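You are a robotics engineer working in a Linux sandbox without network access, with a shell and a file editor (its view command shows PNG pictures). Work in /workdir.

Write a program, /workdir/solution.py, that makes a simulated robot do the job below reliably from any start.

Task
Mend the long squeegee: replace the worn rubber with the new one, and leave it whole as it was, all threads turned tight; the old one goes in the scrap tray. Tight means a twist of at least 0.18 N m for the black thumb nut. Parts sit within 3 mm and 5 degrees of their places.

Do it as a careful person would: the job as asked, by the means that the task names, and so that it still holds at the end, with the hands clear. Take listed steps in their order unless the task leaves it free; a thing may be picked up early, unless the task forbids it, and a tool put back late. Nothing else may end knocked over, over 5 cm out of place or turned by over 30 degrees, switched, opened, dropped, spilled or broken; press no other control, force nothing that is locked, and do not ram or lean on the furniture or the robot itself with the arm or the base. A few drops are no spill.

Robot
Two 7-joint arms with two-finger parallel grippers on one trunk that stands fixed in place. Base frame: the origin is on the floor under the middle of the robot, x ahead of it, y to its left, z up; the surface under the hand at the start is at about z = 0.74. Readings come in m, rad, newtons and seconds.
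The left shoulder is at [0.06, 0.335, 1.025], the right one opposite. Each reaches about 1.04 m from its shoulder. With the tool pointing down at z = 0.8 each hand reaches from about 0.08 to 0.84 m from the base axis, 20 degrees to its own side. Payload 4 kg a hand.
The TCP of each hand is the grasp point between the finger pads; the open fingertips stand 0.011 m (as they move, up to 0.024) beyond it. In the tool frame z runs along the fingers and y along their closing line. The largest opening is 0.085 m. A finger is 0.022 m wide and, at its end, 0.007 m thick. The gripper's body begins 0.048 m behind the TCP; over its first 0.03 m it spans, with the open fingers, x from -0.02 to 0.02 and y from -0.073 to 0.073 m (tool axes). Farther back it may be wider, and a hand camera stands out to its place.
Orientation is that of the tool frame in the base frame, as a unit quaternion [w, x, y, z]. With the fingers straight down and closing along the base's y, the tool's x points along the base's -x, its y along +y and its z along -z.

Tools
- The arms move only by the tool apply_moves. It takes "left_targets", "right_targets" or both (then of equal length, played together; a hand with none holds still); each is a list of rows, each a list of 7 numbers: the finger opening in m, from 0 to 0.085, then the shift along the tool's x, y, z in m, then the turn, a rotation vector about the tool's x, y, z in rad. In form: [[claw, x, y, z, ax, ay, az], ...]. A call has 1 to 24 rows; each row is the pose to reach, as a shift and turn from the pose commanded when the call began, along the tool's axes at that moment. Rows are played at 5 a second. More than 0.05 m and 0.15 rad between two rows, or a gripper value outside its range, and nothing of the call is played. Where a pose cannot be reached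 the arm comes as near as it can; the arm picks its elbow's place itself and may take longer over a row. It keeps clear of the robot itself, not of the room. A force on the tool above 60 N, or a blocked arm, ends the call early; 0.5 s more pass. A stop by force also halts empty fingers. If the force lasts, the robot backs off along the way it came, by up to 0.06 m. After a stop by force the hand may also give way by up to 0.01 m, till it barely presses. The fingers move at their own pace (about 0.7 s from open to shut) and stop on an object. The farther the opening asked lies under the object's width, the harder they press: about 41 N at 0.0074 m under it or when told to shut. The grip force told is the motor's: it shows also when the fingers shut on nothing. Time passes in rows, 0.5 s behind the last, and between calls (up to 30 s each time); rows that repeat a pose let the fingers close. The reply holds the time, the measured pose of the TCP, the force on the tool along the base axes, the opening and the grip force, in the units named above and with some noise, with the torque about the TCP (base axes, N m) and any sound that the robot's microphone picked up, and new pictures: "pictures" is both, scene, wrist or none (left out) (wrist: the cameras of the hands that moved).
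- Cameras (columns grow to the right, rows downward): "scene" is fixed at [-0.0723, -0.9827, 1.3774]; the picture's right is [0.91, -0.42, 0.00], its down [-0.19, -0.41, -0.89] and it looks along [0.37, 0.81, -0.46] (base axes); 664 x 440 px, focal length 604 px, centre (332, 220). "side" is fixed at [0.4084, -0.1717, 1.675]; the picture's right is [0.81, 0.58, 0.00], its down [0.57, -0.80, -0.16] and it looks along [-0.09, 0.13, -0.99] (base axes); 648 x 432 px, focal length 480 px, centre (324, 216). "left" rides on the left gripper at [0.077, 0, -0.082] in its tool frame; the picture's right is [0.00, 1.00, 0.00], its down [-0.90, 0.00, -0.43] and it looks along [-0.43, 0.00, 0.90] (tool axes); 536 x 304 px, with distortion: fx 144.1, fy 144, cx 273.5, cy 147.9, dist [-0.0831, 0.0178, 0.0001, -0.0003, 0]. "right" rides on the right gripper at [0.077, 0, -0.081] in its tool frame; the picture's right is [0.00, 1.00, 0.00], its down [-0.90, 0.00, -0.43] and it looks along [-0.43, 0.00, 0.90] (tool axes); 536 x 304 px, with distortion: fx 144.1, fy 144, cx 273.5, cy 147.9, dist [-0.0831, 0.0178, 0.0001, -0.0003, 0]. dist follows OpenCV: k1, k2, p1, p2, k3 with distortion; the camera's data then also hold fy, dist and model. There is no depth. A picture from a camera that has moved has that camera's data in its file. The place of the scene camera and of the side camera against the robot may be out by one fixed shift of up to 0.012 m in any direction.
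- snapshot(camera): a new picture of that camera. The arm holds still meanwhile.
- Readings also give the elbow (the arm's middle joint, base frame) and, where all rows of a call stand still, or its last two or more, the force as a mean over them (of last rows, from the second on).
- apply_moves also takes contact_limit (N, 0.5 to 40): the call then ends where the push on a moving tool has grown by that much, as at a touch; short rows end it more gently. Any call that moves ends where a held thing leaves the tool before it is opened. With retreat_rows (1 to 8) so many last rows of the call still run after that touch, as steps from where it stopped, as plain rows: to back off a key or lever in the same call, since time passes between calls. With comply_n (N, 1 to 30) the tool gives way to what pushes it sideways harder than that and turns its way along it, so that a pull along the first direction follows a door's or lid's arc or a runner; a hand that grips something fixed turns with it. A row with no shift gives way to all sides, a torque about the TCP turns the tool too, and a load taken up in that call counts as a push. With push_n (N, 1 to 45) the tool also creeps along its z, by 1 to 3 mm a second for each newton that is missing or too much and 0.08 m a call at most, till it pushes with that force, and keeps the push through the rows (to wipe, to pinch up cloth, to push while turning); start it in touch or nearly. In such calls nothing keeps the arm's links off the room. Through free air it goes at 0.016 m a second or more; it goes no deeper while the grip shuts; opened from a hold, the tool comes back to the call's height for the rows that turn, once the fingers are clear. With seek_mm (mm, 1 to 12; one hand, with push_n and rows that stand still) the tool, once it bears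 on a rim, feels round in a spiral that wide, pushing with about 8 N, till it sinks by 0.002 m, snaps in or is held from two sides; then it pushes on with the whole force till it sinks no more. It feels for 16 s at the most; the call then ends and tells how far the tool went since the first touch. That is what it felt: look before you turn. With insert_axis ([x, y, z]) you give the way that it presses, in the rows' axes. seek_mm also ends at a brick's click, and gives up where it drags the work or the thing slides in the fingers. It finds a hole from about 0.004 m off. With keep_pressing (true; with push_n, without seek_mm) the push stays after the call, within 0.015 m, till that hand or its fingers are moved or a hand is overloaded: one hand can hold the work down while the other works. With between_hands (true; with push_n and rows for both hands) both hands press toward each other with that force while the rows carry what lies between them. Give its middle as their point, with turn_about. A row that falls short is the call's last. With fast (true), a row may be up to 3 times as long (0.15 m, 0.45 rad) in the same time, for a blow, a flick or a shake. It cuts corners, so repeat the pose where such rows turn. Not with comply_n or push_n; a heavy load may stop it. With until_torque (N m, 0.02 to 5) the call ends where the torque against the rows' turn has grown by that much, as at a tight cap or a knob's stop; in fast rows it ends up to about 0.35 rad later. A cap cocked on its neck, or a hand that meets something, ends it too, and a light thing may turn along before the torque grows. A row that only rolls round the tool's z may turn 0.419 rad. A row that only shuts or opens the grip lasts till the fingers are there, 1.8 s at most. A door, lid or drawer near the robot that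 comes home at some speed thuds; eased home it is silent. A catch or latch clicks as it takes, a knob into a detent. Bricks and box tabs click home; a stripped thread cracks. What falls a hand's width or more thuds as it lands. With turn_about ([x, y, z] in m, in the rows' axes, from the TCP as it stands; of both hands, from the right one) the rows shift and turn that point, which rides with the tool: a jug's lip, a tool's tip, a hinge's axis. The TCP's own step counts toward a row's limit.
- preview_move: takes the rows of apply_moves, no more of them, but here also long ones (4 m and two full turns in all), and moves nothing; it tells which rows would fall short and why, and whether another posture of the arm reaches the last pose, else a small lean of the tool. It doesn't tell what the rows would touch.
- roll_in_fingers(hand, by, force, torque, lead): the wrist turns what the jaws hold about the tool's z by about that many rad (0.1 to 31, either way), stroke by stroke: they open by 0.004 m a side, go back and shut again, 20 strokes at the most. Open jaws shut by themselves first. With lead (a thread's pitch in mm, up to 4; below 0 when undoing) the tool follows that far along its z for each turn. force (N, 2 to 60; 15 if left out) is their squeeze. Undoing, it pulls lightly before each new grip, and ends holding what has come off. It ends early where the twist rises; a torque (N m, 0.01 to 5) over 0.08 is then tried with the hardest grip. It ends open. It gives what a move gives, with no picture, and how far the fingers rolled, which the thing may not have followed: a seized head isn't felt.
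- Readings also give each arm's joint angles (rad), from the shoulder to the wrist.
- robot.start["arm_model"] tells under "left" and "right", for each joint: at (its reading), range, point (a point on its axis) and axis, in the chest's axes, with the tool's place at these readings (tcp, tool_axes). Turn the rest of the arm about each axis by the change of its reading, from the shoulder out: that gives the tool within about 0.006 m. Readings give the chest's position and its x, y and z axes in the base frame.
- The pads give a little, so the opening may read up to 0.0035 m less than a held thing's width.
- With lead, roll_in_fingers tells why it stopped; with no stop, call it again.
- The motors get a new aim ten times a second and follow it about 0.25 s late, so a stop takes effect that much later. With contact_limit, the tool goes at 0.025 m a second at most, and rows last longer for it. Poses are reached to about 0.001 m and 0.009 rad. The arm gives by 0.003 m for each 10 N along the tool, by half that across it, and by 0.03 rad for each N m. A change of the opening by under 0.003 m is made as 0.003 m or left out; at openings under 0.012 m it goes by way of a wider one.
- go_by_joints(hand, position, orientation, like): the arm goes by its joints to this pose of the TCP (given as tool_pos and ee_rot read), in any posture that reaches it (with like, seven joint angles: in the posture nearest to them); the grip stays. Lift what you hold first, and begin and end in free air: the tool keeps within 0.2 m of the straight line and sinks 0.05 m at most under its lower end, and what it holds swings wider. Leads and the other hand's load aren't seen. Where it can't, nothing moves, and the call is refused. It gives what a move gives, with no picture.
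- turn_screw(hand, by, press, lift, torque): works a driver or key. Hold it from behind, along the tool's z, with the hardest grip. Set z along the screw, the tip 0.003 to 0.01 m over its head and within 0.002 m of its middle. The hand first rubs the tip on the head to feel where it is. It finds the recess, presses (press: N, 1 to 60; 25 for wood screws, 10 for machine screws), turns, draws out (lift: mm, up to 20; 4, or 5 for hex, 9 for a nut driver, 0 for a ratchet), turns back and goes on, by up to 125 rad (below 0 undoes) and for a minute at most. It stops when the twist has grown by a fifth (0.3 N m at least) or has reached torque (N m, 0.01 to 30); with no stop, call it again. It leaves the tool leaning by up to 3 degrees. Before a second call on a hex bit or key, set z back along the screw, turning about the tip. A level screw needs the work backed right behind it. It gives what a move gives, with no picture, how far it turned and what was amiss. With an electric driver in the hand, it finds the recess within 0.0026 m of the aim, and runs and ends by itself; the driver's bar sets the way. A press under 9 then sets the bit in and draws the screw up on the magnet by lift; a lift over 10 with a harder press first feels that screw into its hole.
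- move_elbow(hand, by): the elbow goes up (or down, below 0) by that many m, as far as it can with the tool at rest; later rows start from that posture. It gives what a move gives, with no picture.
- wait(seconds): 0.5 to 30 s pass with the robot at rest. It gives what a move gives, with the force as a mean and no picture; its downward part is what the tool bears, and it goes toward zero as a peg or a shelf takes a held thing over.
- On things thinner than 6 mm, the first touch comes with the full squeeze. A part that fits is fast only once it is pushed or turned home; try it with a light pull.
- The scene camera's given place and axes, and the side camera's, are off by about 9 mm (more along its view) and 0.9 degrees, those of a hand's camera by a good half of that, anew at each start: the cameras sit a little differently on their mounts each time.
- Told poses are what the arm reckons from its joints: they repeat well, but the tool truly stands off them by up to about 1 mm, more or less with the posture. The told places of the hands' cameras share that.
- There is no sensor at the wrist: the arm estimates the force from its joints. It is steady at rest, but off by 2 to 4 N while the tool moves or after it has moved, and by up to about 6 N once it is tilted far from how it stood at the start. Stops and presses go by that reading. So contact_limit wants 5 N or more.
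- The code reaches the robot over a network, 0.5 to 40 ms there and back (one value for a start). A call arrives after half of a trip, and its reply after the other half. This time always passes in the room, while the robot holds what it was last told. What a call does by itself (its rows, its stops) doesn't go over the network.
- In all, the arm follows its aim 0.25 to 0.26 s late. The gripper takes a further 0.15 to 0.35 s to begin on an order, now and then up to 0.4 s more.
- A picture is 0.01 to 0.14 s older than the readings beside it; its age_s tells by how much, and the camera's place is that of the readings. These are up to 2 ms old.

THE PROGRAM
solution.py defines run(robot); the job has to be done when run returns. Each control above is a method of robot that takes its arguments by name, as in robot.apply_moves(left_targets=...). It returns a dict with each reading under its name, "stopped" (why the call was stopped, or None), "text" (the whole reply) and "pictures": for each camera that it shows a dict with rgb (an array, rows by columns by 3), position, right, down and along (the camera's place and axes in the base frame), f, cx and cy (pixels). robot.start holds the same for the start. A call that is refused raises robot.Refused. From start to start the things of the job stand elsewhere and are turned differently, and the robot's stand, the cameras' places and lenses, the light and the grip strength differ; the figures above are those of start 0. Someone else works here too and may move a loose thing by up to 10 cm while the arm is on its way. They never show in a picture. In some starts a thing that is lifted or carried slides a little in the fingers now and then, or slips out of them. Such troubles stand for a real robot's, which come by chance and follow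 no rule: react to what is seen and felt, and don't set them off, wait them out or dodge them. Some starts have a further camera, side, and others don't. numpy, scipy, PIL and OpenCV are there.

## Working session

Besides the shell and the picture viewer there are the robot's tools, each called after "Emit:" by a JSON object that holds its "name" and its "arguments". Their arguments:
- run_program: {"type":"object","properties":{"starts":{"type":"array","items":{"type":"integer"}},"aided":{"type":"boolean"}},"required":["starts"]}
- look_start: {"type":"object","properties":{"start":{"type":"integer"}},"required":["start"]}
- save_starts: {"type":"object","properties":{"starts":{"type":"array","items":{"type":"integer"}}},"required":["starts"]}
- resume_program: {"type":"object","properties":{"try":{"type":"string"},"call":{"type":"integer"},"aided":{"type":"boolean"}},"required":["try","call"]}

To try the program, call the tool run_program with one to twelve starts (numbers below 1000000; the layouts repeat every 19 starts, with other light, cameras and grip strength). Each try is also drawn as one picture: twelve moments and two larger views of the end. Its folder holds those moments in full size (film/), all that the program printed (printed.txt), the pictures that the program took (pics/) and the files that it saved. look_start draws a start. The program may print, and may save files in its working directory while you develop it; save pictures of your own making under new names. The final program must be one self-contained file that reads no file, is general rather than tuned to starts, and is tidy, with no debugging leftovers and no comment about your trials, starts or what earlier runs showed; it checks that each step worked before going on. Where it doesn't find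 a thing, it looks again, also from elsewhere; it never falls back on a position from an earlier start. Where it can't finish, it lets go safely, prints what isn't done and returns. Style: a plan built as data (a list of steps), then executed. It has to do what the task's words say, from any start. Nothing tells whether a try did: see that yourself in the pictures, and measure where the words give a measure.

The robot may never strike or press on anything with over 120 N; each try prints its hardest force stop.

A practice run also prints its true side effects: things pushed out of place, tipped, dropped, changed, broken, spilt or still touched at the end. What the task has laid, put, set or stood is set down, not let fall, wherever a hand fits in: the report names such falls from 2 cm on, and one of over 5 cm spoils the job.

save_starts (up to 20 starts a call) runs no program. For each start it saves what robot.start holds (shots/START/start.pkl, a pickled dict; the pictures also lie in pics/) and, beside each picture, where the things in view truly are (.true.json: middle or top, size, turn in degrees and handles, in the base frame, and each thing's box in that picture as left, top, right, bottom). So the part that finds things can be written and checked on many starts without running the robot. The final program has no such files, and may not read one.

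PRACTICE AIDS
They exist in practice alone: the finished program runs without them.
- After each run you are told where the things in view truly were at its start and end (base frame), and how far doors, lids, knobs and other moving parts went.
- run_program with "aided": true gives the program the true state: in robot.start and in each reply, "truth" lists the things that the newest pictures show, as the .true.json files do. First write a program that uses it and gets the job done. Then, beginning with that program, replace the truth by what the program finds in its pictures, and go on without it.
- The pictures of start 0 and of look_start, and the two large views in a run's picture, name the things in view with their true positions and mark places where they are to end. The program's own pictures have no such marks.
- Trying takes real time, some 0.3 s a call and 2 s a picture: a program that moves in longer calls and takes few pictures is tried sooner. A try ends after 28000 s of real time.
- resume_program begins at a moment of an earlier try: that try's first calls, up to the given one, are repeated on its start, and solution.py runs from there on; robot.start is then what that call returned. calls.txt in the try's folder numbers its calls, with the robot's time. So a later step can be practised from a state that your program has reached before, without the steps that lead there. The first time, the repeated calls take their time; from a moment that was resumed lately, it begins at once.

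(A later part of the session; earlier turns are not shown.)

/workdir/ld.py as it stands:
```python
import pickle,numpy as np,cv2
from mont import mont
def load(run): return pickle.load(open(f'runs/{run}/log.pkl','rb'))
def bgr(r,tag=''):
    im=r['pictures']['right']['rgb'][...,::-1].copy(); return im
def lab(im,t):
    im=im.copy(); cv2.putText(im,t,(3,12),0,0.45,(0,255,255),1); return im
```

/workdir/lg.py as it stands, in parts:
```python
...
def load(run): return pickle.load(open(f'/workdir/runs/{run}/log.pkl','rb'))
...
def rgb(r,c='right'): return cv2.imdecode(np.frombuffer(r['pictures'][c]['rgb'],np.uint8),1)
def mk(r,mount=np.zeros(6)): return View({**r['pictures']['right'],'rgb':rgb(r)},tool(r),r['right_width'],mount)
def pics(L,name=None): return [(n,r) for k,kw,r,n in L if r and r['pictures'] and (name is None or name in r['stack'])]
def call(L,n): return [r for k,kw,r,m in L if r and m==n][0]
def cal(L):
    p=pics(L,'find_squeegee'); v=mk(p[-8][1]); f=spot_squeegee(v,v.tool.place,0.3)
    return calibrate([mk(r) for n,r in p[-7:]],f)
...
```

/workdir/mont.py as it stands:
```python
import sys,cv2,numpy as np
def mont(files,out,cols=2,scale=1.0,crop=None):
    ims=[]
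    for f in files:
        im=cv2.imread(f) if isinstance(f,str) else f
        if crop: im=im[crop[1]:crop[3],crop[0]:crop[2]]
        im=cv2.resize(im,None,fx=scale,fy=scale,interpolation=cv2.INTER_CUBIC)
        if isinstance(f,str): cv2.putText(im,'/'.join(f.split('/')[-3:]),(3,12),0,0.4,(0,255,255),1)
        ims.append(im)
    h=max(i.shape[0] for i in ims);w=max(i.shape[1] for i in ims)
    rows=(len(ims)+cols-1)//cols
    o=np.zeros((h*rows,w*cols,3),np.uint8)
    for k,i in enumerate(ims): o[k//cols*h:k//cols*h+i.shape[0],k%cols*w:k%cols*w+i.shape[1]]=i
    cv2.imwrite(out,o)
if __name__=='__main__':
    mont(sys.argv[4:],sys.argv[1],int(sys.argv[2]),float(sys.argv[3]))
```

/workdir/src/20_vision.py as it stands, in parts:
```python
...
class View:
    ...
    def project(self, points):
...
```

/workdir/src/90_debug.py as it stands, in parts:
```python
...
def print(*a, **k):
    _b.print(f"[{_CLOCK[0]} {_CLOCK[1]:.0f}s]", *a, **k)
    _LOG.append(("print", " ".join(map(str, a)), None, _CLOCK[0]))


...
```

```bash
cd /workdir && sed -n 1,380p src/40_job.py
```

```text
# ---------------------------------------------------------------- the job
LEFT_REST = (0.36, 0.52, 1.0)
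RIGHT_REST = (0.38, -0.2, 1.1)
FIRST_LOOKOUTS = ((0.45, 0.0, 1.03), (0.42, -0.15, 1.05), (0.42, 0.15, 1.05), (0.32, 0.0, 1.08))
# Lookouts in the squeegee's frame: x, y, z and heading in degrees.
LOOKOUTS = ((-0.06, 0.0, 0.97, 0), (-0.03, 0.13, 0.91, 0), (-0.03, -0.13, 0.91, 0), (0.04, 0.0, 0.88, 0),
            (-0.13, 0.08, 0.92, -90), (-0.13, -0.08, 0.92, -270), (-0.1, 0.0, 0.92, -180))
CALIBRATION_LOOKOUTS = ((0.02, -0.08, 0.85, 0), (0.02, 0.08, 0.85, 0), (0.03, 0.0, 0.83, 0),
                        (0.0, -0.03, 0.825, -90), (-0.03, 0.0, 0.83, -180), (0.0, 0.03, 0.825, -270),
                        (0.0, 0.0, 0.9, -270))
TRAVEL_Z = 0.83                     # of the empty hand
HOVER_Z = 0.815
NUT_OPENING = 0.037
NUT_GRIP_Z = grip_height(BAR_Z, NUT_WIDTH) + 0.0005
THREAD_START_Z = STUD_Z - 0.003     # where a nut's underside rests before it is turned
TIGHT = 0.3                         # N m, with room above the 0.18 asked
TIGHTENING_STEP = math.radians(7)
TRIES = 5
# What to try in turn when something is in the fingers' way.  For a strip: how far along it, and
# the room beside it; for a nut: the heading in degrees, and how shallow the grip may be.
STRIP_GRIPS = ((0.0, 0.014), (0.0, 0.006), (0.04, 0.007), (-0.04, 0.007), (0.08, 0.008), (-0.08, 0.008))
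NUT_GRIPS = ((0, 0.003), (-90, 0.003), (0, 0.009), (-45, 0.009), (-135, 0.009), (-90, 0.009))
TURNING_PLACE = (HANDLE_MIDDLE, 0.05, HANDLE_Z)     # where a nut that has tumbled is turned over


class Job:
    def __init__(self, robot):
        self.left, self.hand = Hand(robot, "left"), Hand(robot, "right")
        self.frame = None           # the squeegee's, on the floor under its middle stud
        self.tray = None
        self.strips = {}            # where each free strip was last seen, laid or lost
        self.loose_nuts = []        # the tops of the nuts laid aside
        self.screwed_on = {0, 1, 2}
        self.part = None            # what the hand holds,
        self.held = None            # the pose of its top in the tool
        self.held_width = None
        self.way_back = None        # and the tool's pose at which it could be set down

    # ------------------------------------------------------------ the hand, empty or not
    def check_grip(self):
        if self.held is not None and abs(self.hand.width - self.held_width) > 0.004:
            if self.part is not NUT:
                self.strips[self.part] = self.hand.tool @ self.held
            self.held = None
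            raise Lost(f"the {self.part.name} slipped out of the fingers")

    def check_stop(self, free):
        """After a move that should have met nothing."""
        if not free:
            reason = self.hand.reply["stopped"]
            self.hand.set_fingers(self.hand.opening)
            self.check_grip()
            raise Trouble(f"the arm was stopped: {reason}")
        self.check_grip()

    def move(self, goal, **options):
        self.check_stop(self.hand.go(goal, **options))

    def rise(self, z, **options):
        if self.hand.z < z - 0.001:
            self.check_stop(self.hand.go_to_height(z, **options))

    def clear_height(self):
        """The TCP's height at which the hand, and what it holds, passes over the squeegee."""
        if self.held is None:
            return TRAVEL_Z
        aim = self.hand.aim
        hang = aim.place[2] - (aim @ self.held)(self.part.underside)[:, 2].min()
        return (NUT_Z if self.screwed_on or self.part is NUT else STUD_Z) + 0.004 + hang

    def travel(self, goal):
        """Up, across and down."""
        level = self.clear_height()
        self.rise(level)
        self.move(goal.at_height(max(level, goal.place[2])))
        if goal.place[2] < level:
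            self.move(goal)

    def open_up(self, opening):
        """Bring the empty hand up, and open it."""
        if self.hand.opening == 0:
            self.hand.set_fingers(min(self.hand.width + 0.011, FULL_OPENING))
        self.rise(TRAVEL_Z)
        self.hand.set_fingers(opening)

    def look(self):
        view = self.hand.look()
        self.check_grip()
        return view

    def past_load(self, view):
        """The view, told what the held part hides."""
        if self.held is not None:
            view.blocks.append(self.part.box(view.tool @ self.held, 0.002))
        return view

    def look_from(self, x, y, z, heading):
        self.travel(pointing_down(self.frame([x, y, z]), self.frame.yaw + math.radians(heading)))
        return self.past_load(self.look())

    def search(self, name, *ways):
        """Look for a thing from one lookout after another, by one way of spotting it after another."""
        if self.held is None:
            self.open_up(FULL_OPENING)
        for spot, lookout in itertools.product(ways, LOOKOUTS):
            found = spot(self.look_from(*lookout))
            if found is not None:
                return found
        raise Trouble(f"the {name} is nowhere to be seen")

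    def hover(self, grip, opening):
        """Bring the open hand to where it can go straight in to a grip."""
        self.open_up(opening)
        self.travel(grip.nudged([0, 0, min(-0.03, (HOVER_Z - grip.place[2]) / grip.axes[2, 2]), 0, 0, 0]))

    def grasp(self, grip, widths, shallow=0.003):
        """Go in round a part and shut; True if one of those widths is in the fingers.
        If they meet something they may stay so much more shallow."""
        hand, opening = self.hand, self.hand.opening

        def short_by(distance):
            return grip.nudged([0, 0, -distance, 0, 0, 0])

        start = short_by(-grip.step_to(hand.tool)[2])
        self.check_stop(hand.settle_at(start))
        for _ in range(2):
            if not hand.feel_down(grip, step=0.004, limit=9):
                break
        left = hand.tool.step_to(grip)[2]
        if left < shallow:
            hand.settle_at(short_by(max(0.0, left - 0.001)))
            hand.set_fingers(0.0)
            if any(abs(hand.width - width + 0.001) < 0.0035 for width in widths):
                return True
            hand.set_fingers(opening)
        self.move(start)
        return False

    def hold(self, part, top, width, way_back=None):
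        self.part, self.held = part, self.hand.tool.inverse() @ top
        self.held_width, self.way_back = width, way_back

    def release(self):
        self.held = None
        self.hand.set_fingers(self.held_width + 0.011)
        self.hand.go_to_height(self.hand.z + 0.02, step=0.01)

    def feel_down(self, goal, **options):
        touched = self.hand.feel_down(goal, **options)
        if touched:
            self.hand.set_fingers(self.hand.opening)
        self.check_grip()
        return touched

    def feel_round(self):
        """With the held part bearing on a stud's tip, feel for the place where its hole goes over."""
        self.hand.play([[0.0] * 7] * 2, push_n=8, seek_mm=4)
        self.check_grip()

    def set_down(self, goal):
        """Lower the held part till it bears, which should be at goal; True if so, and it is let go."""
        self.feel_down(goal.raised(0.008), step=0.004, limit=8)
        for slack in (0.004, 0.004, 0.011):
            self.feel_down(goal.raised(-0.004))
            if self.hand.z < goal.place[2] + slack:
                self.release()
                return True
        self.rise(self.clear_height())
        return False

    def let_go(self):
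        """Leave nothing in the hand, and the hand clear."""
        hand = self.hand
        try:
            if self.held is not None and self.way_back is not None:
                self.travel(self.way_back.raised(0.015))
            if self.held is not None:
                self.feel_down(hand.aim.at_height(grip_height(TABLE_Z, hand.width) - 0.003))
        except Trouble as trouble:
            print(f"While letting go: {trouble}.")
        self.held = None
        hand.set_fingers(min(max(hand.width + 0.011, hand.opening), FULL_OPENING))
        hand.go_to_height(max(hand.z, 0.95))

    # ------------------------------------------------------------ getting ready
    def ready_arms(self):
        for hand in (self.left, self.hand):
            hand.go(pointing_down([0.38, hand.tool.place[1], 1.1], 0.0))
        self.left.go(pointing_down(LEFT_REST, 0.0))
        self.hand.take_posture(pointing_down(RIGHT_REST, 0.0), WORK_POSTURE)
        self.hand.set_fingers(FULL_OPENING)

    def find_squeegee(self):
        """Also finds how the hand's camera sits on its mount."""
        for lookout in FIRST_LOOKOUTS:
            self.move(pointing_down(lookout, 0.0))
            self.frame = spot_squeegee(self.look(), lookout, 0.3)
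            if self.frame is None:
                continue
            views = [self.look_from(*lookout) for lookout in CALIBRATION_LOOKOUTS]
            fit = calibrate(views, self.frame)
            if fit is not None:
                self.hand.mount, self.frame = fit
                return
            self.rise(1.0)
        raise Trouble("the squeegee is nowhere to be seen")

    def find_tray(self):
        self.tray = self.search("scrap tray", lambda view: spot_tray(view, self.frame([-0.08, 0, 0]), 0.35))

    def spot_strip(self, view, strip, near, half, slants):
        """A strip that looks alike both ways round is taken to lie the way of its seat."""
        guesses = poses_through_holes(view, at_height(near, max(near[2], TABLE_Z + strip.thickness)), half, slants)
        return best_strip(view, strip, (guess for guess in guesses
                                        if strip.middle or math.cos(guess.yaw - self.frame.yaw) > 0))

    def find_strip(self, strip):
        """Look for it lying level anywhere on the mat, then aslant where it last was."""
        anywhere = self.frame([-0.05, 0, TABLE_Z])
        near = at_height(self.strips[strip].place, HANDLE_Z) if strip in self.strips else anywhere
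        self.strips[strip] = self.search(
            strip.name, lambda view: self.spot_strip(view, strip, anywhere, 0.33, SLANTS[:1]),
            lambda view: self.spot_strip(view, strip, near, 0.15, SLANTS))

    # ------------------------------------------------------------ the squeegee's place
    def seat(self, strip):
        return self.frame.raised(strip.seat_z + strip.thickness)

    def stud(self, k, z):
        return self.frame([0.0, STUDS[k], z])

    def lies_uppermost(self, strip):
        """Whether that strip (or, with None, the bare plate) is seen in its place; if so, the
        squeegee's frame is corrected by it."""
        across = -0.04 if strip is None else strip.middle
        for y, z, heading in ((0.0, 0.825, -90), (0.0, 0.825, -270), (0.02, 0.85, -90)):
            view = self.look_from(across, y, z, heading)
            if strip is None:
                pose, score = fit_outline(view, PLATE_OUTLINE, self.frame.raised(PLATE_Z), LEVEL)
            else:
                pose, score = fit_outline(view, strip_outline(strip, False), self.seat(strip), LEVEL)
            if score > 0.75 and (strip is None or face_share(view, strip, pose) > 0.35):
                self.frame = Pose(at_height(pose.place, 0.0), spin(pose.yaw))
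                return True
        return False

    def measure_squeegee(self, strip):
        if not self.lies_uppermost(strip):
            raise Trouble(f"the {strip.name if strip else 'bare plate'} is not to be seen in its place")

    # ------------------------------------------------------------ strips
    def grip_on(self, strip, pose, along=0.0):
        """The tool's pose for holding a strip across, so far along from its middle."""
        if pose.tilt < 0.05:
            pose = Pose(pose.place, spin(pose.yaw))
        heading = ALONG if HEADING_LOW <= in_reach(pose.yaw + ALONG) <= HEADING_HIGH else -ALONG
        return pose @ pointing_down([strip.middle, along, grip_height(-strip.thickness, strip.width)], heading)

    def lift_off(self, strip):
        """Take a strip off the studs."""
        for _ in range(TRIES):
            self.hand.set_fingers(strip.width + 0.013)
            self.measure_squeegee(strip)
            if self.grasp(self.grip_on(strip, self.seat(strip)), [strip.width]):
                self.hold(strip, self.seat(strip), self.hand.width)
                self.rise(self.clear_height(), step=0.003)
                return
        raise Trouble(f"the {strip.name} could not be gripped")

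    def pick_up(self, strip):
        """Take a strip from wherever it lies by now."""
        grips = itertools.cycle(STRIP_GRIPS)
        along, room = next(grips)
        for _ in range(4 * TRIES):
            known = self.strips[strip]
            self.hover(self.grip_on(strip, known), strip.width + room)
            view = self.look()
            pose = (best_strip(view, strip, [known]) or self.spot_strip(view, strip, known.place, 0.18, SLANTS)
                    or best_strip(view, strip, poses_on_studs(self.seat(strip)), holes=False))
            if pose is None:
                self.find_strip(strip)
                continue
            self.strips[strip], shift = pose, known.step_to(pose)
            if np.linalg.norm(shift[:3]) > 0.008 or np.linalg.norm(shift[3:]) > 0.2:
                continue
            grip = self.grip_on(strip, pose, along)
            if self.grasp(grip, [strip.width], 0.005):
                self.hold(strip, pose, self.hand.width, self.hand.aim)
                self.rise(self.clear_height(), step=0.005)
                return
            along, room = next(grips)
        raise Trouble(f"the {strip.name} could not be picked up")

    def measure_held(self, strip):
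        """See how the strip lies in the fingers."""
        view = self.look()
        best, best_score = None, 0.6
        for pitch, slide in itertools.product(PITCHES, (0, 6, -6, 12, -12, 18, -18, 24, -24)):
            guess = (view.tool @ self.held).nudged([0, slide / 1000, 0, pitch, 0, 0])
            pose, score = fit_strip(view, strip, guess, HELD, width=view.opening)
            if score > best_score:
                best, best_score = pose, score
            if best_score > 0.75:
                break
        if best is not None:
            self.held = view.tool.inverse() @ best
        return self.past_load(view)

    def bring_over(self, place):
        """Carry the held part to above the pose that it is to take; gives the tool's pose for that."""
        goal = place @ self.held.inverse()
        self.move(goal.at_height(self.clear_height()))
        return goal

    def carry_strip(self, strip, take, deliver):
        """Take a strip and deliver it, picking it up again wherever it is lost."""
        for _ in range(TRIES):
            try:
                take(strip)
                deliver(strip)
                return
            except Lost as lost:
                print(f"Trying again: {lost}.")
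                take = self.pick_up
        raise Trouble(f"the {strip.name} was lost again and again")

    def lay_on_handle(self, strip):
        self.measure_held(strip)
        place = self.frame @ Pose([HANDLE_MIDDLE, 0, HANDLE_Z + strip.thickness], np.eye(3))
        if not self.set_down(self.bring_over(place)):
            raise Trouble("something lies on the handle")
        self.strips[strip] = place

    def lay_in_tray(self, strip):
        on_floor = Pose([-strip.middle, 0, TRAY_FLOOR + strip.thickness - TRAY_RIM], np.eye(3))
        for _ in range(TRIES):
            place = min((self.tray.turned(turn) @ on_floor for turn in (0, math.pi)),
                        key=lambda place: abs(wrap((place @ self.held.inverse()).yaw - ALONG)))
            self.bring_over(place)
            if tray_agreement(self.measure_held(strip), self.tray)[0] > 0.7 and self.set_down(self.bring_over(place)):
                self.strips[strip] = place
                return
            self.find_tray()
            self.travel(pointing_down(self.frame([-0.1, 0, self.clear_height()]), ALONG))
        raise Trouble("no way into the scrap tray was found")

    def lay_on_studs(self, strip):
        hand, seat = self.hand, self.seat(strip)
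        clear = STUD_Z + 0.003 - strip.seat_z
        self.bring_over(seat)
        for _ in range(TRIES):
            self.measure_held(strip)
            goal = seat @ self.held.inverse()
            self.check_stop(hand.settle_at(goal.raised(clear)))
            if self.feel_down(goal.raised(clear - 0.01), step=0.001, limit=8):
                print(f"   the {strip.name} missed the studs at {hand.z - goal.place[2]:.4f}")  # DEBUG
                self.feel_round()
            for limit in (8, 12, 16) if hand.z < goal.place[2] + clear - 0.007 else ():
                self.feel_down(hand.aim.at_height(goal.place[2] - 0.002), limit=limit)
                if hand.z < goal.place[2] + 0.002:
                    self.release()
                    self.strips[strip] = seat
                    if not self.lies_uppermost(strip):
                        raise Lost(f"the {strip.name} is not in its seat")
                    return
            self.rise(goal.place[2] + clear + 0.001, step=0.003)
        raise Trouble(f"the {strip.name} would not go over the studs")

    def lies_in_tray(self, strip):
        self.find_tray()
        self.find_strip(strip)
        corners = self.tray.inverse()(self.strips[strip](strip.underside))
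        return np.all(np.abs(corners[:, :2]) < [TRAY_WIDTH / 2, TRAY_LENGTH / 2]) and corners[:, 2].max() < -0.006

    def take_off_bar(self):
        self.carry_strip(BAR, self.lift_off, self.lay_on_handle)

    def scrap_worn_rubber(self):
```

```bash
cd /workdir && sed -n 380,720p src/40_job.py; cat src/90_debug.py src/92_exp.py src/93_drop.py; cat lg.py
```

```text
    def scrap_worn_rubber(self):
        try:
            self.carry_strip(WORN, self.lift_off, self.lay_in_tray)
        except Trouble:
            if self.held is not None or not self.lies_in_tray(WORN):
                raise

    def fit_new_rubber(self):
        self.measure_squeegee(None)
        self.carry_strip(NEW, self.pick_up, self.lay_on_studs)

    def put_back_bar(self):
        self.carry_strip(BAR, self.pick_up, self.lay_on_studs)

    # ------------------------------------------------------------ nuts off
    def grip_nut_on_stud(self, k, gap):
        """Shut on the nut that stands so far above the bar on stud k; gives the place of its top."""
        for heading in (HEADING_LOW, ALONG, 2 * ALONG) * 2:
            self.open_up(NUT_OPENING)
            self.travel(pointing_down(self.stud(k, 0.825 + gap), heading))
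            top = nut_near(self.look(), self.stud(k, NUT_Z + gap), 0.008)
            if top is not None:
                self.move(pointing_down(at_height(top, 0.825 + gap), HEADING_LOW))
                if self.grasp(pointing_down(at_height(top, NUT_GRIP_Z + gap), HEADING_LOW), [NUT_WIDTH]):
                    return top
        raise Trouble("no nut could be gripped on that stud")

    def regrip(self, place, heading):
        """Open, go back round the nut and shut on it again."""
        hand = self.hand
        if abs(heading - hand.heading) > 0.01:
            hand.set_fingers(NUT_OPENING)
            hand.roll(heading - hand.heading)
        self.check_stop(hand.go(pointing_down(place, heading), rest=1))
        hand.set_fingers(0.0)
        if abs(hand.width - NUT_WIDTH) > 0.004:
            raise Lost("the nut is not between the fingers")

    def unscrew(self, k, gap=0.0):
        top = self.grip_nut_on_stud(k, gap)
        rise = LEAD * STROKE / (2 * math.pi)
        needed = max(1, math.ceil((THREAD_START_Z - BAR_Z - gap + 0.0008) / rise))
        for stroke in range(needed + 2 * TRIES):
            if stroke:
                self.regrip(at_height(top, NUT_GRIP_Z + gap + min(stroke, needed - 1) * rise), HEADING_LOW)
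            self.hand.roll(STROKE, rise)
            if stroke + 1 >= needed and self.nut_comes_off(k):
                self.screwed_on.discard(k)
                return
        raise Trouble("the nut does not come off")

    def nut_comes_off(self, k):
        """Lift the nut a little and see whether the squeegee stays; if it does not, lower it again."""
        hand = self.hand
        before, low = hand.look(), hand.aim
        hand.go(low.raised(0.006), step=0.002)
        x, y = np.meshgrid(np.arange(-0.044, -0.02, 0.001), STUDS[k] + np.arange(-0.045, 0.045, 0.001))
        points = self.frame(np.stack([x, y, np.full_like(x, BAR.seat_z)], -1))
        if came_along(before, hand.look(), points):
            hand.go(low, step=0.002)
            return False
        top = at_height(hand.tool.place, hand.z - low.place[2] + THREAD_START_Z + NUT_HEIGHT)
        self.hold(NUT, Pose(top, np.eye(3)), before.opening)
        return True

    def park_nut(self):
        """Set the held nut down on the nearest bare place."""
        hand = self.hand
        start, shunned = hand.tool.place, list(self.loose_nuts)
        self.rise(self.clear_height())
        self.move(pointing_down(hand.aim.place, self.frame.yaw))
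        for lookout in (None,) + LOOKOUTS:
            view = self.past_load(self.look()) if lookout is None else self.look_from(*lookout)
            places = [place for place in spot_bare_places(view, self.frame, 0.036)
                      if all(flat_distance(place, other) > 0.046 for other in shunned)]
            if not places:
                continue
            top = at_height(min(places, key=lambda place: flat_distance(place, start)), TABLE_Z + NUT_HEIGHT)
            goal = pointing_down(top + self.held.place[2] * UP, self.frame.yaw)
            self.move(goal.at_height(self.clear_height()))
            if self.set_down(goal):
                self.loose_nuts.append(top)
                return
            shunned.append(top)
        raise Trouble("there is no room for the nut")

    def lay_nut_aside(self):
        """Park the nut that is in the hand or, if there is none, the one that has gone astray."""
        for _ in range(TRIES):
            try:
                if self.held is None:
                    self.take_stray_nut()
                self.park_nut()
                return
            except Lost as lost:
                print(f"Trying again: {lost}.")
        raise Trouble("the nut was lost again and again")

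    # ------------------------------------------------------------ a nut gone astray
    def find_stray_nut(self, near, shunned):
        """A nut other than those whose places are known, from two close pictures: where its top is,
        and the radius of the brass that is up.  If that is not seen, the nut is taken to lie on its
        side, and its top to be a nut's height above what it rests on."""
        placed = self.loose_nuts + [self.stud(k, NUT_Z) for k in self.screwed_on] + shunned
        examined = {spot_nuts: [], spot_black: []}

        def strays(view, spot, middle, half, least, others):
            spots = [place for _, place in spot(view, at_height(middle, PLATE_Z), half, least)
                     if all(flat_distance(view.lift(place, nut[2]), nut) > 0.014 for nut in others)]
            return sorted(spots, key=lambda place: flat_distance(place, middle))

        def examine(view, spot):
            for rough in strays(view, spot, near, 0.33, 0.25, placed + examined[spot]):
                x, y, _ = self.frame.inverse()(rough)
                if not (-0.26 < x < 0.13 and abs(y) < 0.34 and rough[0] > 0.2):
                    continue
                examined[spot].append(rough)
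                views = [self.look_from(min(x, 0.09), y, 0.85, heading) for heading in (-90, -270)]
                for pair in itertools.product(*[strays(close, spot, rough, 0.04, 0.08, placed) for close in views]):
                    top, miss = crossing(views, pair)
                    if miss > 0.004 or not TABLE_Z + 0.008 < top[2] < STUD_Z + NUT_HEIGHT + 0.005:
                        continue
                    for radius in (RING_RADIUS, COLLAR_RADIUS):
                        rings = [centre_ring(close, top, radius) for close in views]
                        if all(ring is not None for ring in rings):
                            return crossing(views, rings)[0], radius
                    if spot is spot_black:
                        return top, None
            return None

        return self.search("nut", lambda view: examine(view, spot_nuts), lambda view: examine(view, spot_black))

    def grip_loose_nut(self, top, heading, widths, shallow=0.003):
        grip = pointing_down(at_height(top, grip_height(top[2] - NUT_HEIGHT, min(widths))), self.frame.yaw + heading)
        self.hover(grip, NUT_OPENING + 0.003)
        if not self.grasp(grip, widths, shallow):
            return False
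        self.hold(NUT, Pose(top, np.eye(3)), self.hand.width, self.hand.aim)
        return True

    def tip_nut(self, place, before, after):
        """Turn the nut on the handle a quarter over; before and after are how tall it stands.
        The hand leans one way to take it by the tips of the fingers, and the other way to set it down."""
        def grip(tall, lean):
            middle = pointing_down(at_height(place, HANDLE_Z + tall / 2), self.frame.yaw + ALONG)
            return middle.nudged([0, 0, 0, 0, lean, 0]).nudged([math.copysign(0.0039, after - before), 0, -0.02, 0, 0, 0])

        first, last = grip(before, math.pi / 4), grip(after, -math.pi / 4)
        self.hover(first, NUT_OPENING + 0.003)
        if not self.grasp(first, [NUT_WIDTH]):
            return False
        self.hold(NUT, Pose(at_height(place, HANDLE_Z + NUT_HEIGHT), np.eye(3)), self.hand.width)
        self.move(first.raised(0.025), step=0.01)
        self.move(last.raised(0.025))
        if not self.set_down(last):
            raise Trouble("something lies on the handle")
        return True

    def take_stray_nut(self):
        """Find it and take it, the right way up."""
        hand, turning = self.hand, self.frame(TURNING_PLACE)
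        top, shunned, failures = hand.tool.place, [], 0
        for _ in range(4 * TRIES):
            top, brass = self.find_stray_nut(top, shunned)
            print("   stray", np.round(self.frame.inverse()(top) * 1e3, 1), brass)  # DEBUG
            for k in range(3):
                if brass and flat_distance(top, self.stud(k, 0)) < 0.003:
                    return self.unscrew(k, max(0.0, top[2] - NUT_Z))
            if brass != RING_RADIUS and flat_distance(top, turning) < 0.012:
                top[2] = HANDLE_Z + NUT_HEIGHT
                if brass:
                    if self.tip_nut(top, NUT_HEIGHT, NUT_WIDTH):
                        self.tip_nut(top, NUT_WIDTH, NUT_HEIGHT)
                    continue
                if self.grip_loose_nut(top, 0.0, [NUT_HEIGHT]):
                    self.release()
                    self.tip_nut(top, NUT_WIDTH, NUT_HEIGHT)
                    continue
            heading, shallow = NUT_GRIPS[failures % len(NUT_GRIPS)]
            widths = [NUT_WIDTH] if brass else [NUT_WIDTH, NUT_HEIGHT]
            if not self.grip_loose_nut(top, math.radians(heading), widths, shallow):
                failures += 1
                if failures % len(NUT_GRIPS) == 0:
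                    shunned.append(top)
            elif brass == RING_RADIUS:
                return None
            else:
                heading = ALONG if hand.width > (NUT_WIDTH + NUT_HEIGHT) / 2 else 0.0
                goal = pointing_down(turning + (NUT_HEIGHT + self.held.place[2]) * UP, self.frame.yaw + heading)
                self.travel(goal.at_height(self.clear_height()))
                if not self.set_down(goal):
                    raise Trouble("something lies on the handle")
                top = turning
        raise Trouble("the nut could not be picked up")

    # ------------------------------------------------------------ nuts on
    def take_parked_nut(self):
        hand, known = self.hand, self.loose_nuts.pop()
        grip = pointing_down(at_height(known, grip_height(TABLE_Z, NUT_WIDTH)), HEADING_HIGH)
        self.open_up(NUT_OPENING + 0.003)
        self.travel(grip.raised(0.03))
        top = nut_near(self.look(), known, 0.02)
        if top is None or not self.grasp(Pose(at_height(top, grip.place[2]), grip.axes), [NUT_WIDTH]):
            raise Lost("the nut is not where it was laid")
        gripped = nut_near(hand.look(), at_height(hand.tool.place, top[2]), 0.005)
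        self.hold(NUT, Pose(top if gripped is None else gripped, np.eye(3)), hand.width, hand.aim)

    def check_nut_in_fingers(self):
        view = self.look()
        top = nut_near(view, view.tool(self.held.place), 0.004)
        if top is None or flat_distance(top, view.tool(self.held.place)) > 0.001:
            print("   nut in hand", None if top is None else np.round((view.tool.inverse()(top) - self.held.place) * 1e3, 1))  # DEBUG
            raise Trouble("the nut has slid in the fingers")

    def set_nut_on_stud(self, k):
        """Lower the held nut over the stud's tip, down to where the thread starts."""
        hand = self.hand
        seated = self.stud(k, THREAD_START_Z + NUT_HEIGHT)
        goal = pointing_down(seated - spin(HEADING_HIGH) @ DOWN @ self.held.place, HEADING_HIGH)
        self.rise(self.clear_height(), step=0.01)
        self.move(goal.at_height(self.clear_height()))
        for _ in range(3):
            self.check_nut_in_fingers()
            self.check_stop(hand.settle_at(goal.raised(0.006)))
            self.feel_down(goal.raised(-0.002), step=0.001, limit=6)
            if hand.z > goal.place[2] + 0.0016:
                self.feel_round()
            if abs(hand.z - goal.place[2]) < 0.0016:
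                self.check_nut_in_fingers()
                return
            print(f"   nut rests {hand.z - goal.place[2]:.4f}")  # DEBUG
            self.rise(goal.place[2] + 0.009, step=0.003)
        raise Trouble("the nut would not go over its stud")

    def screw_down(self, k):
        """Turn the nut that the hand has set on its stud down to the bar, and tight."""
        hand = self.hand
        axis, self.held = hand.tool(self.held.place), None
        sink = LEAD * STROKE / (2 * math.pi)
        for stroke in range(int((THREAD_START_Z - BAR_Z - 0.0005) / sink)):
            gap = THREAD_START_Z - BAR_Z - stroke * sink
            if stroke == 2:
                hand.set_fingers(NUT_OPENING)
                seen = nut_near(hand.look(), at_height(axis, NUT_Z + gap), 0.005)
                axis = axis if seen is None else seen
            if stroke:
                self.regrip(at_height(axis, NUT_GRIP_Z + gap), HEADING_HIGH)
            if stroke < 2:
                hand.roll(-STROKE, push_n=6)
            else:
                hand.roll(-STROKE, -sink)
        self.turn_tight(at_height(axis, NUT_GRIP_Z + 0.0005))
        self.screwed_on.add(k)

    def turn_tight(self, place):
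        """Turn a nut on till it has twice borne the twist.  The twist is the torque right after a
        short step less the torque with the fingers open."""
        hand = self.hand
        strokes, proofs, twist = 0, 0, 0.0
        while strokes < 8:
            heading = hand.heading
            if heading - 2 * TIGHTENING_STEP < HEADING_LOW:
                heading += (HEADING_HIGH + 0.05 - heading) // NUT_FLATS * NUT_FLATS
                strokes += 1
            self.regrip(place, heading)
            if twist < TIGHT / 3:
                hand.roll(HEADING_LOW + TIGHTENING_STEP - heading, rate=0.22, until_torque=0.25)
            hand.roll(-TIGHTENING_STEP)
            twist = hand.twist
            hand.set_fingers(NUT_OPENING)
            twist -= hand.twist
            proofs += twist >= TIGHT
            if proofs == 2:
                print(f"The nut is tight with {twist:.2f} N m.")
                self.rise(0.825, step=0.01)
                return
        raise Trouble("the nut does not get tight")

    def fasten(self, k):
        for _ in range(TRIES + 2):
            self.measure_squeegee(BAR)
            try:
                self.take_parked_nut()
                self.set_nut_on_stud(k)
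                self.screw_down(k)
                return
            except Trouble as trouble:
                print(f"Trying again: {trouble}.")
                self.lay_nut_aside()
        raise Trouble("it went wrong again and again")

    # ------------------------------------------------------------ the end
    def check_squeegee(self):
        self.open_up(FULL_OPENING)
        for heading in (0, -90, -270):
            view = self.look_from(0.0, 0.0, 0.86, heading)
            if (all(nut_near(view, self.stud(k, NUT_Z), 0.004) is not None for k in range(3))
                    and share(view, self.seat(NEW), (-0.03, -0.02), NEW.colour) > 0.6):
                return
        raise Trouble("its nuts and new rubber are not all to be seen in their places")

    def check_scrap(self):
        if not self.lies_in_tray(WORN):
            self.carry_strip(WORN, self.pick_up, self.lay_in_tray)

    def stand_clear(self):
        self.travel(pointing_down(RIGHT_REST, 0.0))


def make_plan():
    """The steps, as (what it does, method of Job, its arguments)."""
    plan = [("get the arms ready", Job.ready_arms, ()),
            ("find the squeegee", Job.find_squeegee, ()),
            ("find the new rubber", Job.find_strip, (NEW,)),
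            ("find the scrap tray", Job.find_tray, ())]
    for k in (0, 1, 2):
        plan += [(f"unscrew nut {k + 1}", Job.unscrew, (k,)),
                 (f"lay nut {k + 1} aside", Job.lay_nut_aside, ())]
    plan += [("take off the clamp bar", Job.take_off_bar, ()),
             ("put the worn rubber in the scrap tray", Job.scrap_worn_rubber, ()),
             ("fit the new rubber", Job.fit_new_rubber, ()),
             ("put back the clamp bar", Job.put_back_bar, ())]
    plan += [(f"screw nut {k + 1} on tight", Job.fasten, (k,)) for k in (2, 1, 0)]
    plan += [("look the squeegee over", Job.check_squeegee, ()),
             ("see that the worn rubber is in the scrap tray", Job.check_scrap, ()),
             ("take the hand clear", Job.stand_clear, ())]
    return plan


def run(robot):
    job, plan = Job(robot), make_plan()
    for index, (what, method, arguments) in enumerate(plan):
        try:
            method(job, *arguments)
        except (Trouble, robot.Refused) as trouble:
            print(f"Could not {what}: {trouble}.")
            print("Not done:", "; ".join(step[0] for step in plan[index:]))
            job.let_go()
            return
        print("Done:", what)


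# ---------------------------------------------------------------- debug (not in the final file)
import pickle as _pickle, builtins as _b, traceback as _tb
_real_run = run
_LOG = []
_CLOCK = [0, 0]


def print(*a, **k):
    _b.print(f"[{_CLOCK[0]} {_CLOCK[1]:.0f}s]", *a, **k)
    _LOG.append(("print", " ".join(map(str, a)), None, _CLOCK[0]))


class _Spy:
    def __init__(self, robot):
        self._r, self.start, self.Refused = robot, robot.start, robot.Refused

    def __getattr__(self, name):
        def call(**kw):
            import sys
            r = getattr(self._r, name)(**kw)
            _CLOCK[0] += 1
            _CLOCK[1] = r.get("clock", _CLOCK[1])
            f, names = sys._getframe(1), []
            while f and f.f_code.co_name != "run":
                names.append(f.f_code.co_name); f = f.f_back
            keep = {k: v for k, v in r.items() if k not in ("text", "pictures")}
            keep["stack"] = names
            keep["pictures"] = {c: {**p, "rgb": cv2.imencode(".png", np.asarray(p["rgb"]))[1].tobytes()} for c, p in (r.get("pictures") or {}).items()}
            _LOG.append((name, kw, keep, _CLOCK[0]))
            extra = [k for k in r if not k.startswith(("left_", "right_", "clock", "chest", "right joints", "left joints", "stopped", "text", "pictures", "truth"))]
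            if (r.get("stopped") and not ("contact_limit" in kw or "until_torque" in kw)) or extra:
                print("   !", name, names[2:5], r.get("stopped"), [(k, r[k]) for k in extra])
            return r
        return call


def run(robot):
    try:
        _real_run(_Spy(robot))
    except Exception:
        _b.print(_tb.format_exc())
    finally:
        _pickle.dump(_LOG, open("log.pkl", "wb"))
        _b.print("." * 2900)
        _b.print([e[1][:150] for e in _LOG if e[0] == "print" and not e[1].startswith("Not done")][-1:])


def _exp(robot):
    job = Job(robot); hand = job.hand
    hand.opening = 0.0
    hand.mount = np.array([-0.003120920136044953, -0.004837292849130134, 0.016314539317518036, -0.012051043374535837, -0.005076120287540627, -0.0031114429180464313])
    job.frame = Pose([0.48000094673916277, -0.060386362454836855, 0], spin(-0.0018726928727666365))
    job.screwed_on = {1, 2}
    job.lay_nut_aside()
    print("parked", job.loose_nuts)
    job.stand_clear()
_real_run = _exp


# ---- test harness: lets go of carried parts at random moments
import random as _random
_S = {"job": None, "left": None, "n": {}, "rng": None}
_P = {"nut": 0.5, "strip": 0.5}
_init, _hold, _play = Job.__init__, Job.hold, Hand.play


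def _my_init(self, robot):
    _init(self, robot)
    _S["job"] = self
    _S["rng"] = _random.Random(int(abs(robot.start["right_tool_pos"][0] * 1e4) + abs(robot.start["left_tool_pos"][1] * 1e6)) + SALT)


def _my_hold(self, part, *a, **k):
    _hold(self, part, *a, **k)
    import sys
    f, names = sys._getframe(1), []
    while f:
        names.append(f.f_code.co_name); f = f.f_back
    again = _S.get("dropped")
    _S["dropped"] = False
    rng = _S["rng"]
    _S["left"] = rng.uniform(0.015, 0.14 if part is not BAR else 0.08) if not again and rng.random() < _P["nut" if part is NUT else "strip"] else None


def _my_play(self, rows, **options):
    job = _S["job"]
    if job and self is job.hand and job.held is not None and _S["left"] is not None and not options:
        last = np.zeros(3)
        for i, row in enumerate(rows):
            _S["left"] -= np.linalg.norm(np.array(row[1:4]) - last)
            last = np.array(row[1:4])
            if _S["left"] < 0:
                _S["left"], _S["dropped"] = None, True
                j = max(0, i - 1)
                new = [list(r) for r in rows[:j]] + [[job.held_width + 0.006] + list(r[1:]) for r in rows[j:j + 2]]
                _play(self, new + [new[-1]] * 2)
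                _play(self, [[0.0] * 7])
                self.reply["stopped"] = "the held thing left the tool"
                print("   DROP", job.part.name, np.round(job.frame.inverse()(self.tool.place) * 1e3), round(self.width, 4))
                return False
    return _play(self, rows, **options)


SALT = 1
Job.__init__, Job.hold, Hand.play = _my_init, _my_hold, _my_play
import pickle,numpy as np,cv2,math,glob,time
from mont import mont
from ld import lab
exec(''.join(open(f'/workdir/src/{n}.py').read() for n in ('10_head','20_vision','30_hand','40_job')))
np.set_printoptions(precision=4,suppress=True,linewidth=200)
def load(run): return pickle.load(open(f'/workdir/runs/{run}/log.pkl','rb'))
def tool(r): return Pose(r['right_tool_pos'],Rotation.from_quat(np.roll(r['right_ee_rot'],-1)).as_matrix())
def rgb(r,c='right'): return cv2.imdecode(np.frombuffer(r['pictures'][c]['rgb'],np.uint8),1)
def mk(r,mount=np.zeros(6)): return View({**r['pictures']['right'],'rgb':rgb(r)},tool(r),r['right_width'],mount)
def pics(L,name=None): return [(n,r) for k,kw,r,n in L if r and r['pictures'] and (name is None or name in r['stack'])]
def call(L,n): return [r for k,kw,r,m in L if r and m==n][0]
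def cal(L):
    p=pics(L,'find_squeegee'); v=mk(p[-8][1]); f=spot_squeegee(v,v.tool.place,0.3)
    return calibrate([mk(r) for n,r in p[-7:]],f)
def P(p,c=(0,0)):
    if p is None: return 'None'
    e=Rotation.from_matrix(p.axes).as_euler('zxy',degrees=True)
    return '(%.1f %.1f z%.1f yaw%.2f tx%.1f ty%.1f)'%((p.place[0]-c[0])*1e3,(p.place[1]-c[1])*1e3,p.place[2]*1e3,*e)
def show(L,ns,cols=3,scale=1.0,crop=None,out='v/a.png'):
    ims=[]
    for n in ns:
        r=call(L,n); im=rgb(r)[...,::-1]
        if crop: im=im[crop[1]:crop[3],crop[0]:crop[2]]
        im=cv2.resize(im,None,fx=scale,fy=scale,interpolation=cv2.INTER_CUBIC)
        ims.append(lab(im,f"{n} {[s for s in r['stack'] if s not in ('play','look')][:2]}"))
    mont(ims,out,cols)
def trace(L,a,b):
    for k,kw,r,n in L:
        if a<=n<=b:
            if k=='print': print('      #',kw[:200]); continue
            t=tool(r); st=[s for s in r['stack'] if s not in('play','go','go_to_height')][:2]
            print(n,round(r['clock']),'/'.join(st),np.round(t.place*1e3,1),'h%.1f'%math.degrees(in_reach(t.yaw)),'F',r['right_force'],'T',r['right_ft_torque'][2],'w',r['right_width'],'PIC' if r['pictures'] else '',(r['stopped'] or '')[:60])
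```

```bash
cd /workdir && ls runs | tail -30 | tr '\n' ' '; cat t18.py; echo; cat t17.py; cat > t19.py <<'E'
from lg import *
L=load('018_start25')
for k,kw,r,n in L:
    if k=='print': print(n,kw[:150])
ps=pics(L); print([(n,[s for s in r['stack'] if s in('examine','search')][:1]) for n,r in ps])
E
python3 t19.py | cut -c1-1500
```

```text
014_start22 014_start23 014_start24 014_start25 014_start26 014_start27 014_start28 014_start29 014_start30 014_start31 015_start20 015_start21 015_start22 015_start23 015_start25 015_start28 016_start32 016_start33 016_start34 016_start35 016_start36 016_start37 016_start38 016_start39 016_start40 016_start41 016_start42 016_start43 017_start39 018_start25 from lg import *
for run,n,p in (('015_start20',103,(.475,-.2,.752)),('015_start21',156,(.4032,-.0894,.786)),('015_start22',104,(.424,-.3777,.753)),('015_start23',102,(.324,-.301,.755)),('015_start25',102,(.4787,-.2333,.755)),('015_start28',102,(.4949,-.1456,.755)),('015_start28',485,(.4361,.0465,.755)),('015_start28',644,(.3192,.0044,.755))):
    L=load(run); mount,frame=cal(L); p=np.array(p)
    for m,r in [e for e in pics(L) if e[0]<=n][-3:]:
        v=mk(r,mount); out=[]
        for f in (lambda *a:spot_nuts(*a),lambda *a:spot_nuts(*a,COLLAR_RADIUS),spot_black):
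            sp=f(v,frame([-0.05,0,.76]),0.33); d=[flat_distance(v.lift(s,p[2]),p) for _,s in sp]
            k=int(np.argmin(d)) if d else -1
            out.append('%d/%d %.2f %.1fmm'%(k,len(sp),sp[k][0],d[k]*1e3) if d and d[k]<0.015 else '-/%d'%len(sp))
        print(run[-2:],m,' | '.join(out),[None if c is None else np.round((c-p)[:2]*1e3,1).tolist() for c in (centre_ring(v,p),centre_ring(v,p,COLLAR_RADIUS))])
L=load('015_start20'); mount,frame=cal(L); p=np.array((.475,-.2,.755))
for m,r in pics(L,'find_stray_nut')[3:12]:
    v=mk(r,mount); sp=spot_black(v,frame([-0.05,0,.757]),0.33)
    print(m,[('*' if flat_distance(s,p)<0.012 else '')+'%.2f'%c for c,s in sp][:8],[np.round((s-p)[:2]*1e3).tolist() for c,s in sp if flat_distance(s,p)<0.012])

from lg import *
import re
ims=[]
def crop(r,p,mount,label):
    v=mk(r,mount); c=v.project(np.array(p)); im=rgb(r)[...,::-1]
    M=np.float32([[5,0,90-5*c[0]],[0,5,90-5*c[1]]])
    im=cv2.warpAffine(im,M,(180,180),flags=cv2.INTER_CUBIC)
    im=(255*(im/255.)**0.6).astype(np.uint8)
    return lab(im,label)
for run,n,p in (('015_start20',103,(.475,-.2,.752)),('015_start21',156,(.4032,-.0894,.786)),('015_start22',104,(.424,-.3777,.753)),('015_start25',102,(.4787,-.2333,.753)),('015_start25',201,(.4577,-.0572,.787)),('015_start28',102,(.4949,-.1456,.754)),('015_start28',485,(.4361,.0465,.755)),('015_start28',644,(.3192,.0044,.754)),('015_start28',666,(.3114,.0061,.753))):
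    L=load(run); mount,frame=cal(L)
    for m,r in [e for e in pics(L) if e[0]<=n][-2:]:
        ims.append(crop(r,p,mount,f'{run[-2:]} {m}'))
    t=[t for t in call(L,n)['truth'] if 'nut' in t['name']]
    print(run,n,[{k:x[k] for k in x if k not in ('name','box','boxes')} for x in t if flat_distance([v for k,v in x.items() if k in ('middle','centre','center','pos','position')][0],p)<0.03] if 0 else '')
print([t for t in call(load('015_start20'),103)['truth'] if 'nut' in t['name']][0])
mont(ims,'v/a.png',6)
10    stray [  -1.2 -172.6  754.1] 0.009
57    stray [-29.1 -74.9 769.5] 0.0055
108    stray [ 58.5  49.8 765. ] None
196    stray [ 58.1  50.  765. ] None
240    stray [ 69.4  91.4 769.8] 0.009
296    stray [ 58.3  49.5 765. ] None
373    stray [ 57.3  50.8 763.5] None
447    stray [ 58.1  48.6 765. ] None
530    stray [ 58.9  48.5 765. ] None
586    stray [-27.2  92.1 769.3] 0.009
610    stray [-27.2  87.4 760.4] 0.009
661    stray [ 57.7  50.8 763.5] None
716    stray [ 69.   91.2 769.1] 0.009
771    stray [ 58.   50.7 765. ] None
852    stray [ 58.1  51.5 765. ] None
898    stray [-27.3  92.2 771. ] 0.009
945    stray [ 57.6  49.7 763.5] None
990    stray [ 91.2  98.1 791.6] 0.0055
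1014    stray [ 69.3  90.9 769.2] 0.009
1064    stray [ 58.3  48.9 765. ] None
[(5, ['search']), (7, ['examine']), (10, ['examine']), (34, ['search']), (36, ['search']), (38, ['search']), (40, ['search']), (42, ['examine']), (45, ['examine']), (48, ['examine']), (51, ['examine']), (54, ['examine']), (57, ['examine']), (69, ['search']), (71, ['search']), (73, ['search']), (75, ['search']), (77, ['examine']), (80, ['examine']), (83, ['examine']), (86, ['examine']), (89, ['examine']), (92, ['examine']), (95, ['search']), (98, ['search']), (100, ['search']), (103, ['search']), (105, ['examine']), (108, ['examine']), (157, ['search']), (159, ['search']), (161, ['search']), (163, ['search']), (165, ['examine']), (168, ['examine']), (171, ['examine']), (174, ['examine']), (177, ['examine']), (180, ['examine']), (183, ['search']), (186, ['search']), (188, ['search']), (191, ['search']), (193, ['examine']), (196, ['examine']), (229, ['search']), (231, ['search']), (233, ['search']), (235, ['search']), (237, ['examine']), (240, ['examine']), (257, ['search']), (259, ['search']), (261, ['search']), (263, ['search']), (265, ['examine']), (268, ['examine']), (271, ['examine']), (274, ['examine']), (277, ['examine']), (280, ['examine']), (283, ['search']), (286, ['search']), (288, ['search']), (291, ['search']), (293, ['examine']), (296, ['examine']), (334, ['search']), (336, ['search']), (338, ['search']), (340, ['search']), (342, ['examine']), (345, ['examine']), (348, ['examine']), (351, ['examine']), (354, ['examine']), (357, ['examine']), (360, ['search']), (363
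```

```bash
cd /workdir && cat > t19.py <<'E'
from lg import *
L=load('018_start25'); mount,frame=cal(load('015_start25'))
ims=[]
def crop(r,p,mount,label):
    v=mk(r,mount); c=v.project(np.array(p)); im=rgb(r)[...,::-1]
    M=np.float32([[4,0,90-4*c[0]],[0,4,90-4*c[1]]])
    im=cv2.warpAffine(im,M,(180,180),flags=cv2.INTER_CUBIC)
    im=(255*(im/255.)**0.7).astype(np.uint8)
    return lab(im,label)
for ns,p in (((7,10),(-1.2,-172.6,754.1)),((54,57),(-29.1,-74.9,769.5)),((105,108),(58,50,788)),((237,240),(69.4,91.4,769.8)),((583,586),(-27.2,92.1,769.3)),((987,990),(91.2,98.1,791.6))):
    for n in ns:
        try: ims.append(crop(call(L,n),frame(np.array(p)/1e3),mount,str(n)))
        except Exception as e: print(n,e)
mont(ims,'v/a.png',6)
E
python3 t19.py
```

```text
(no output)
```

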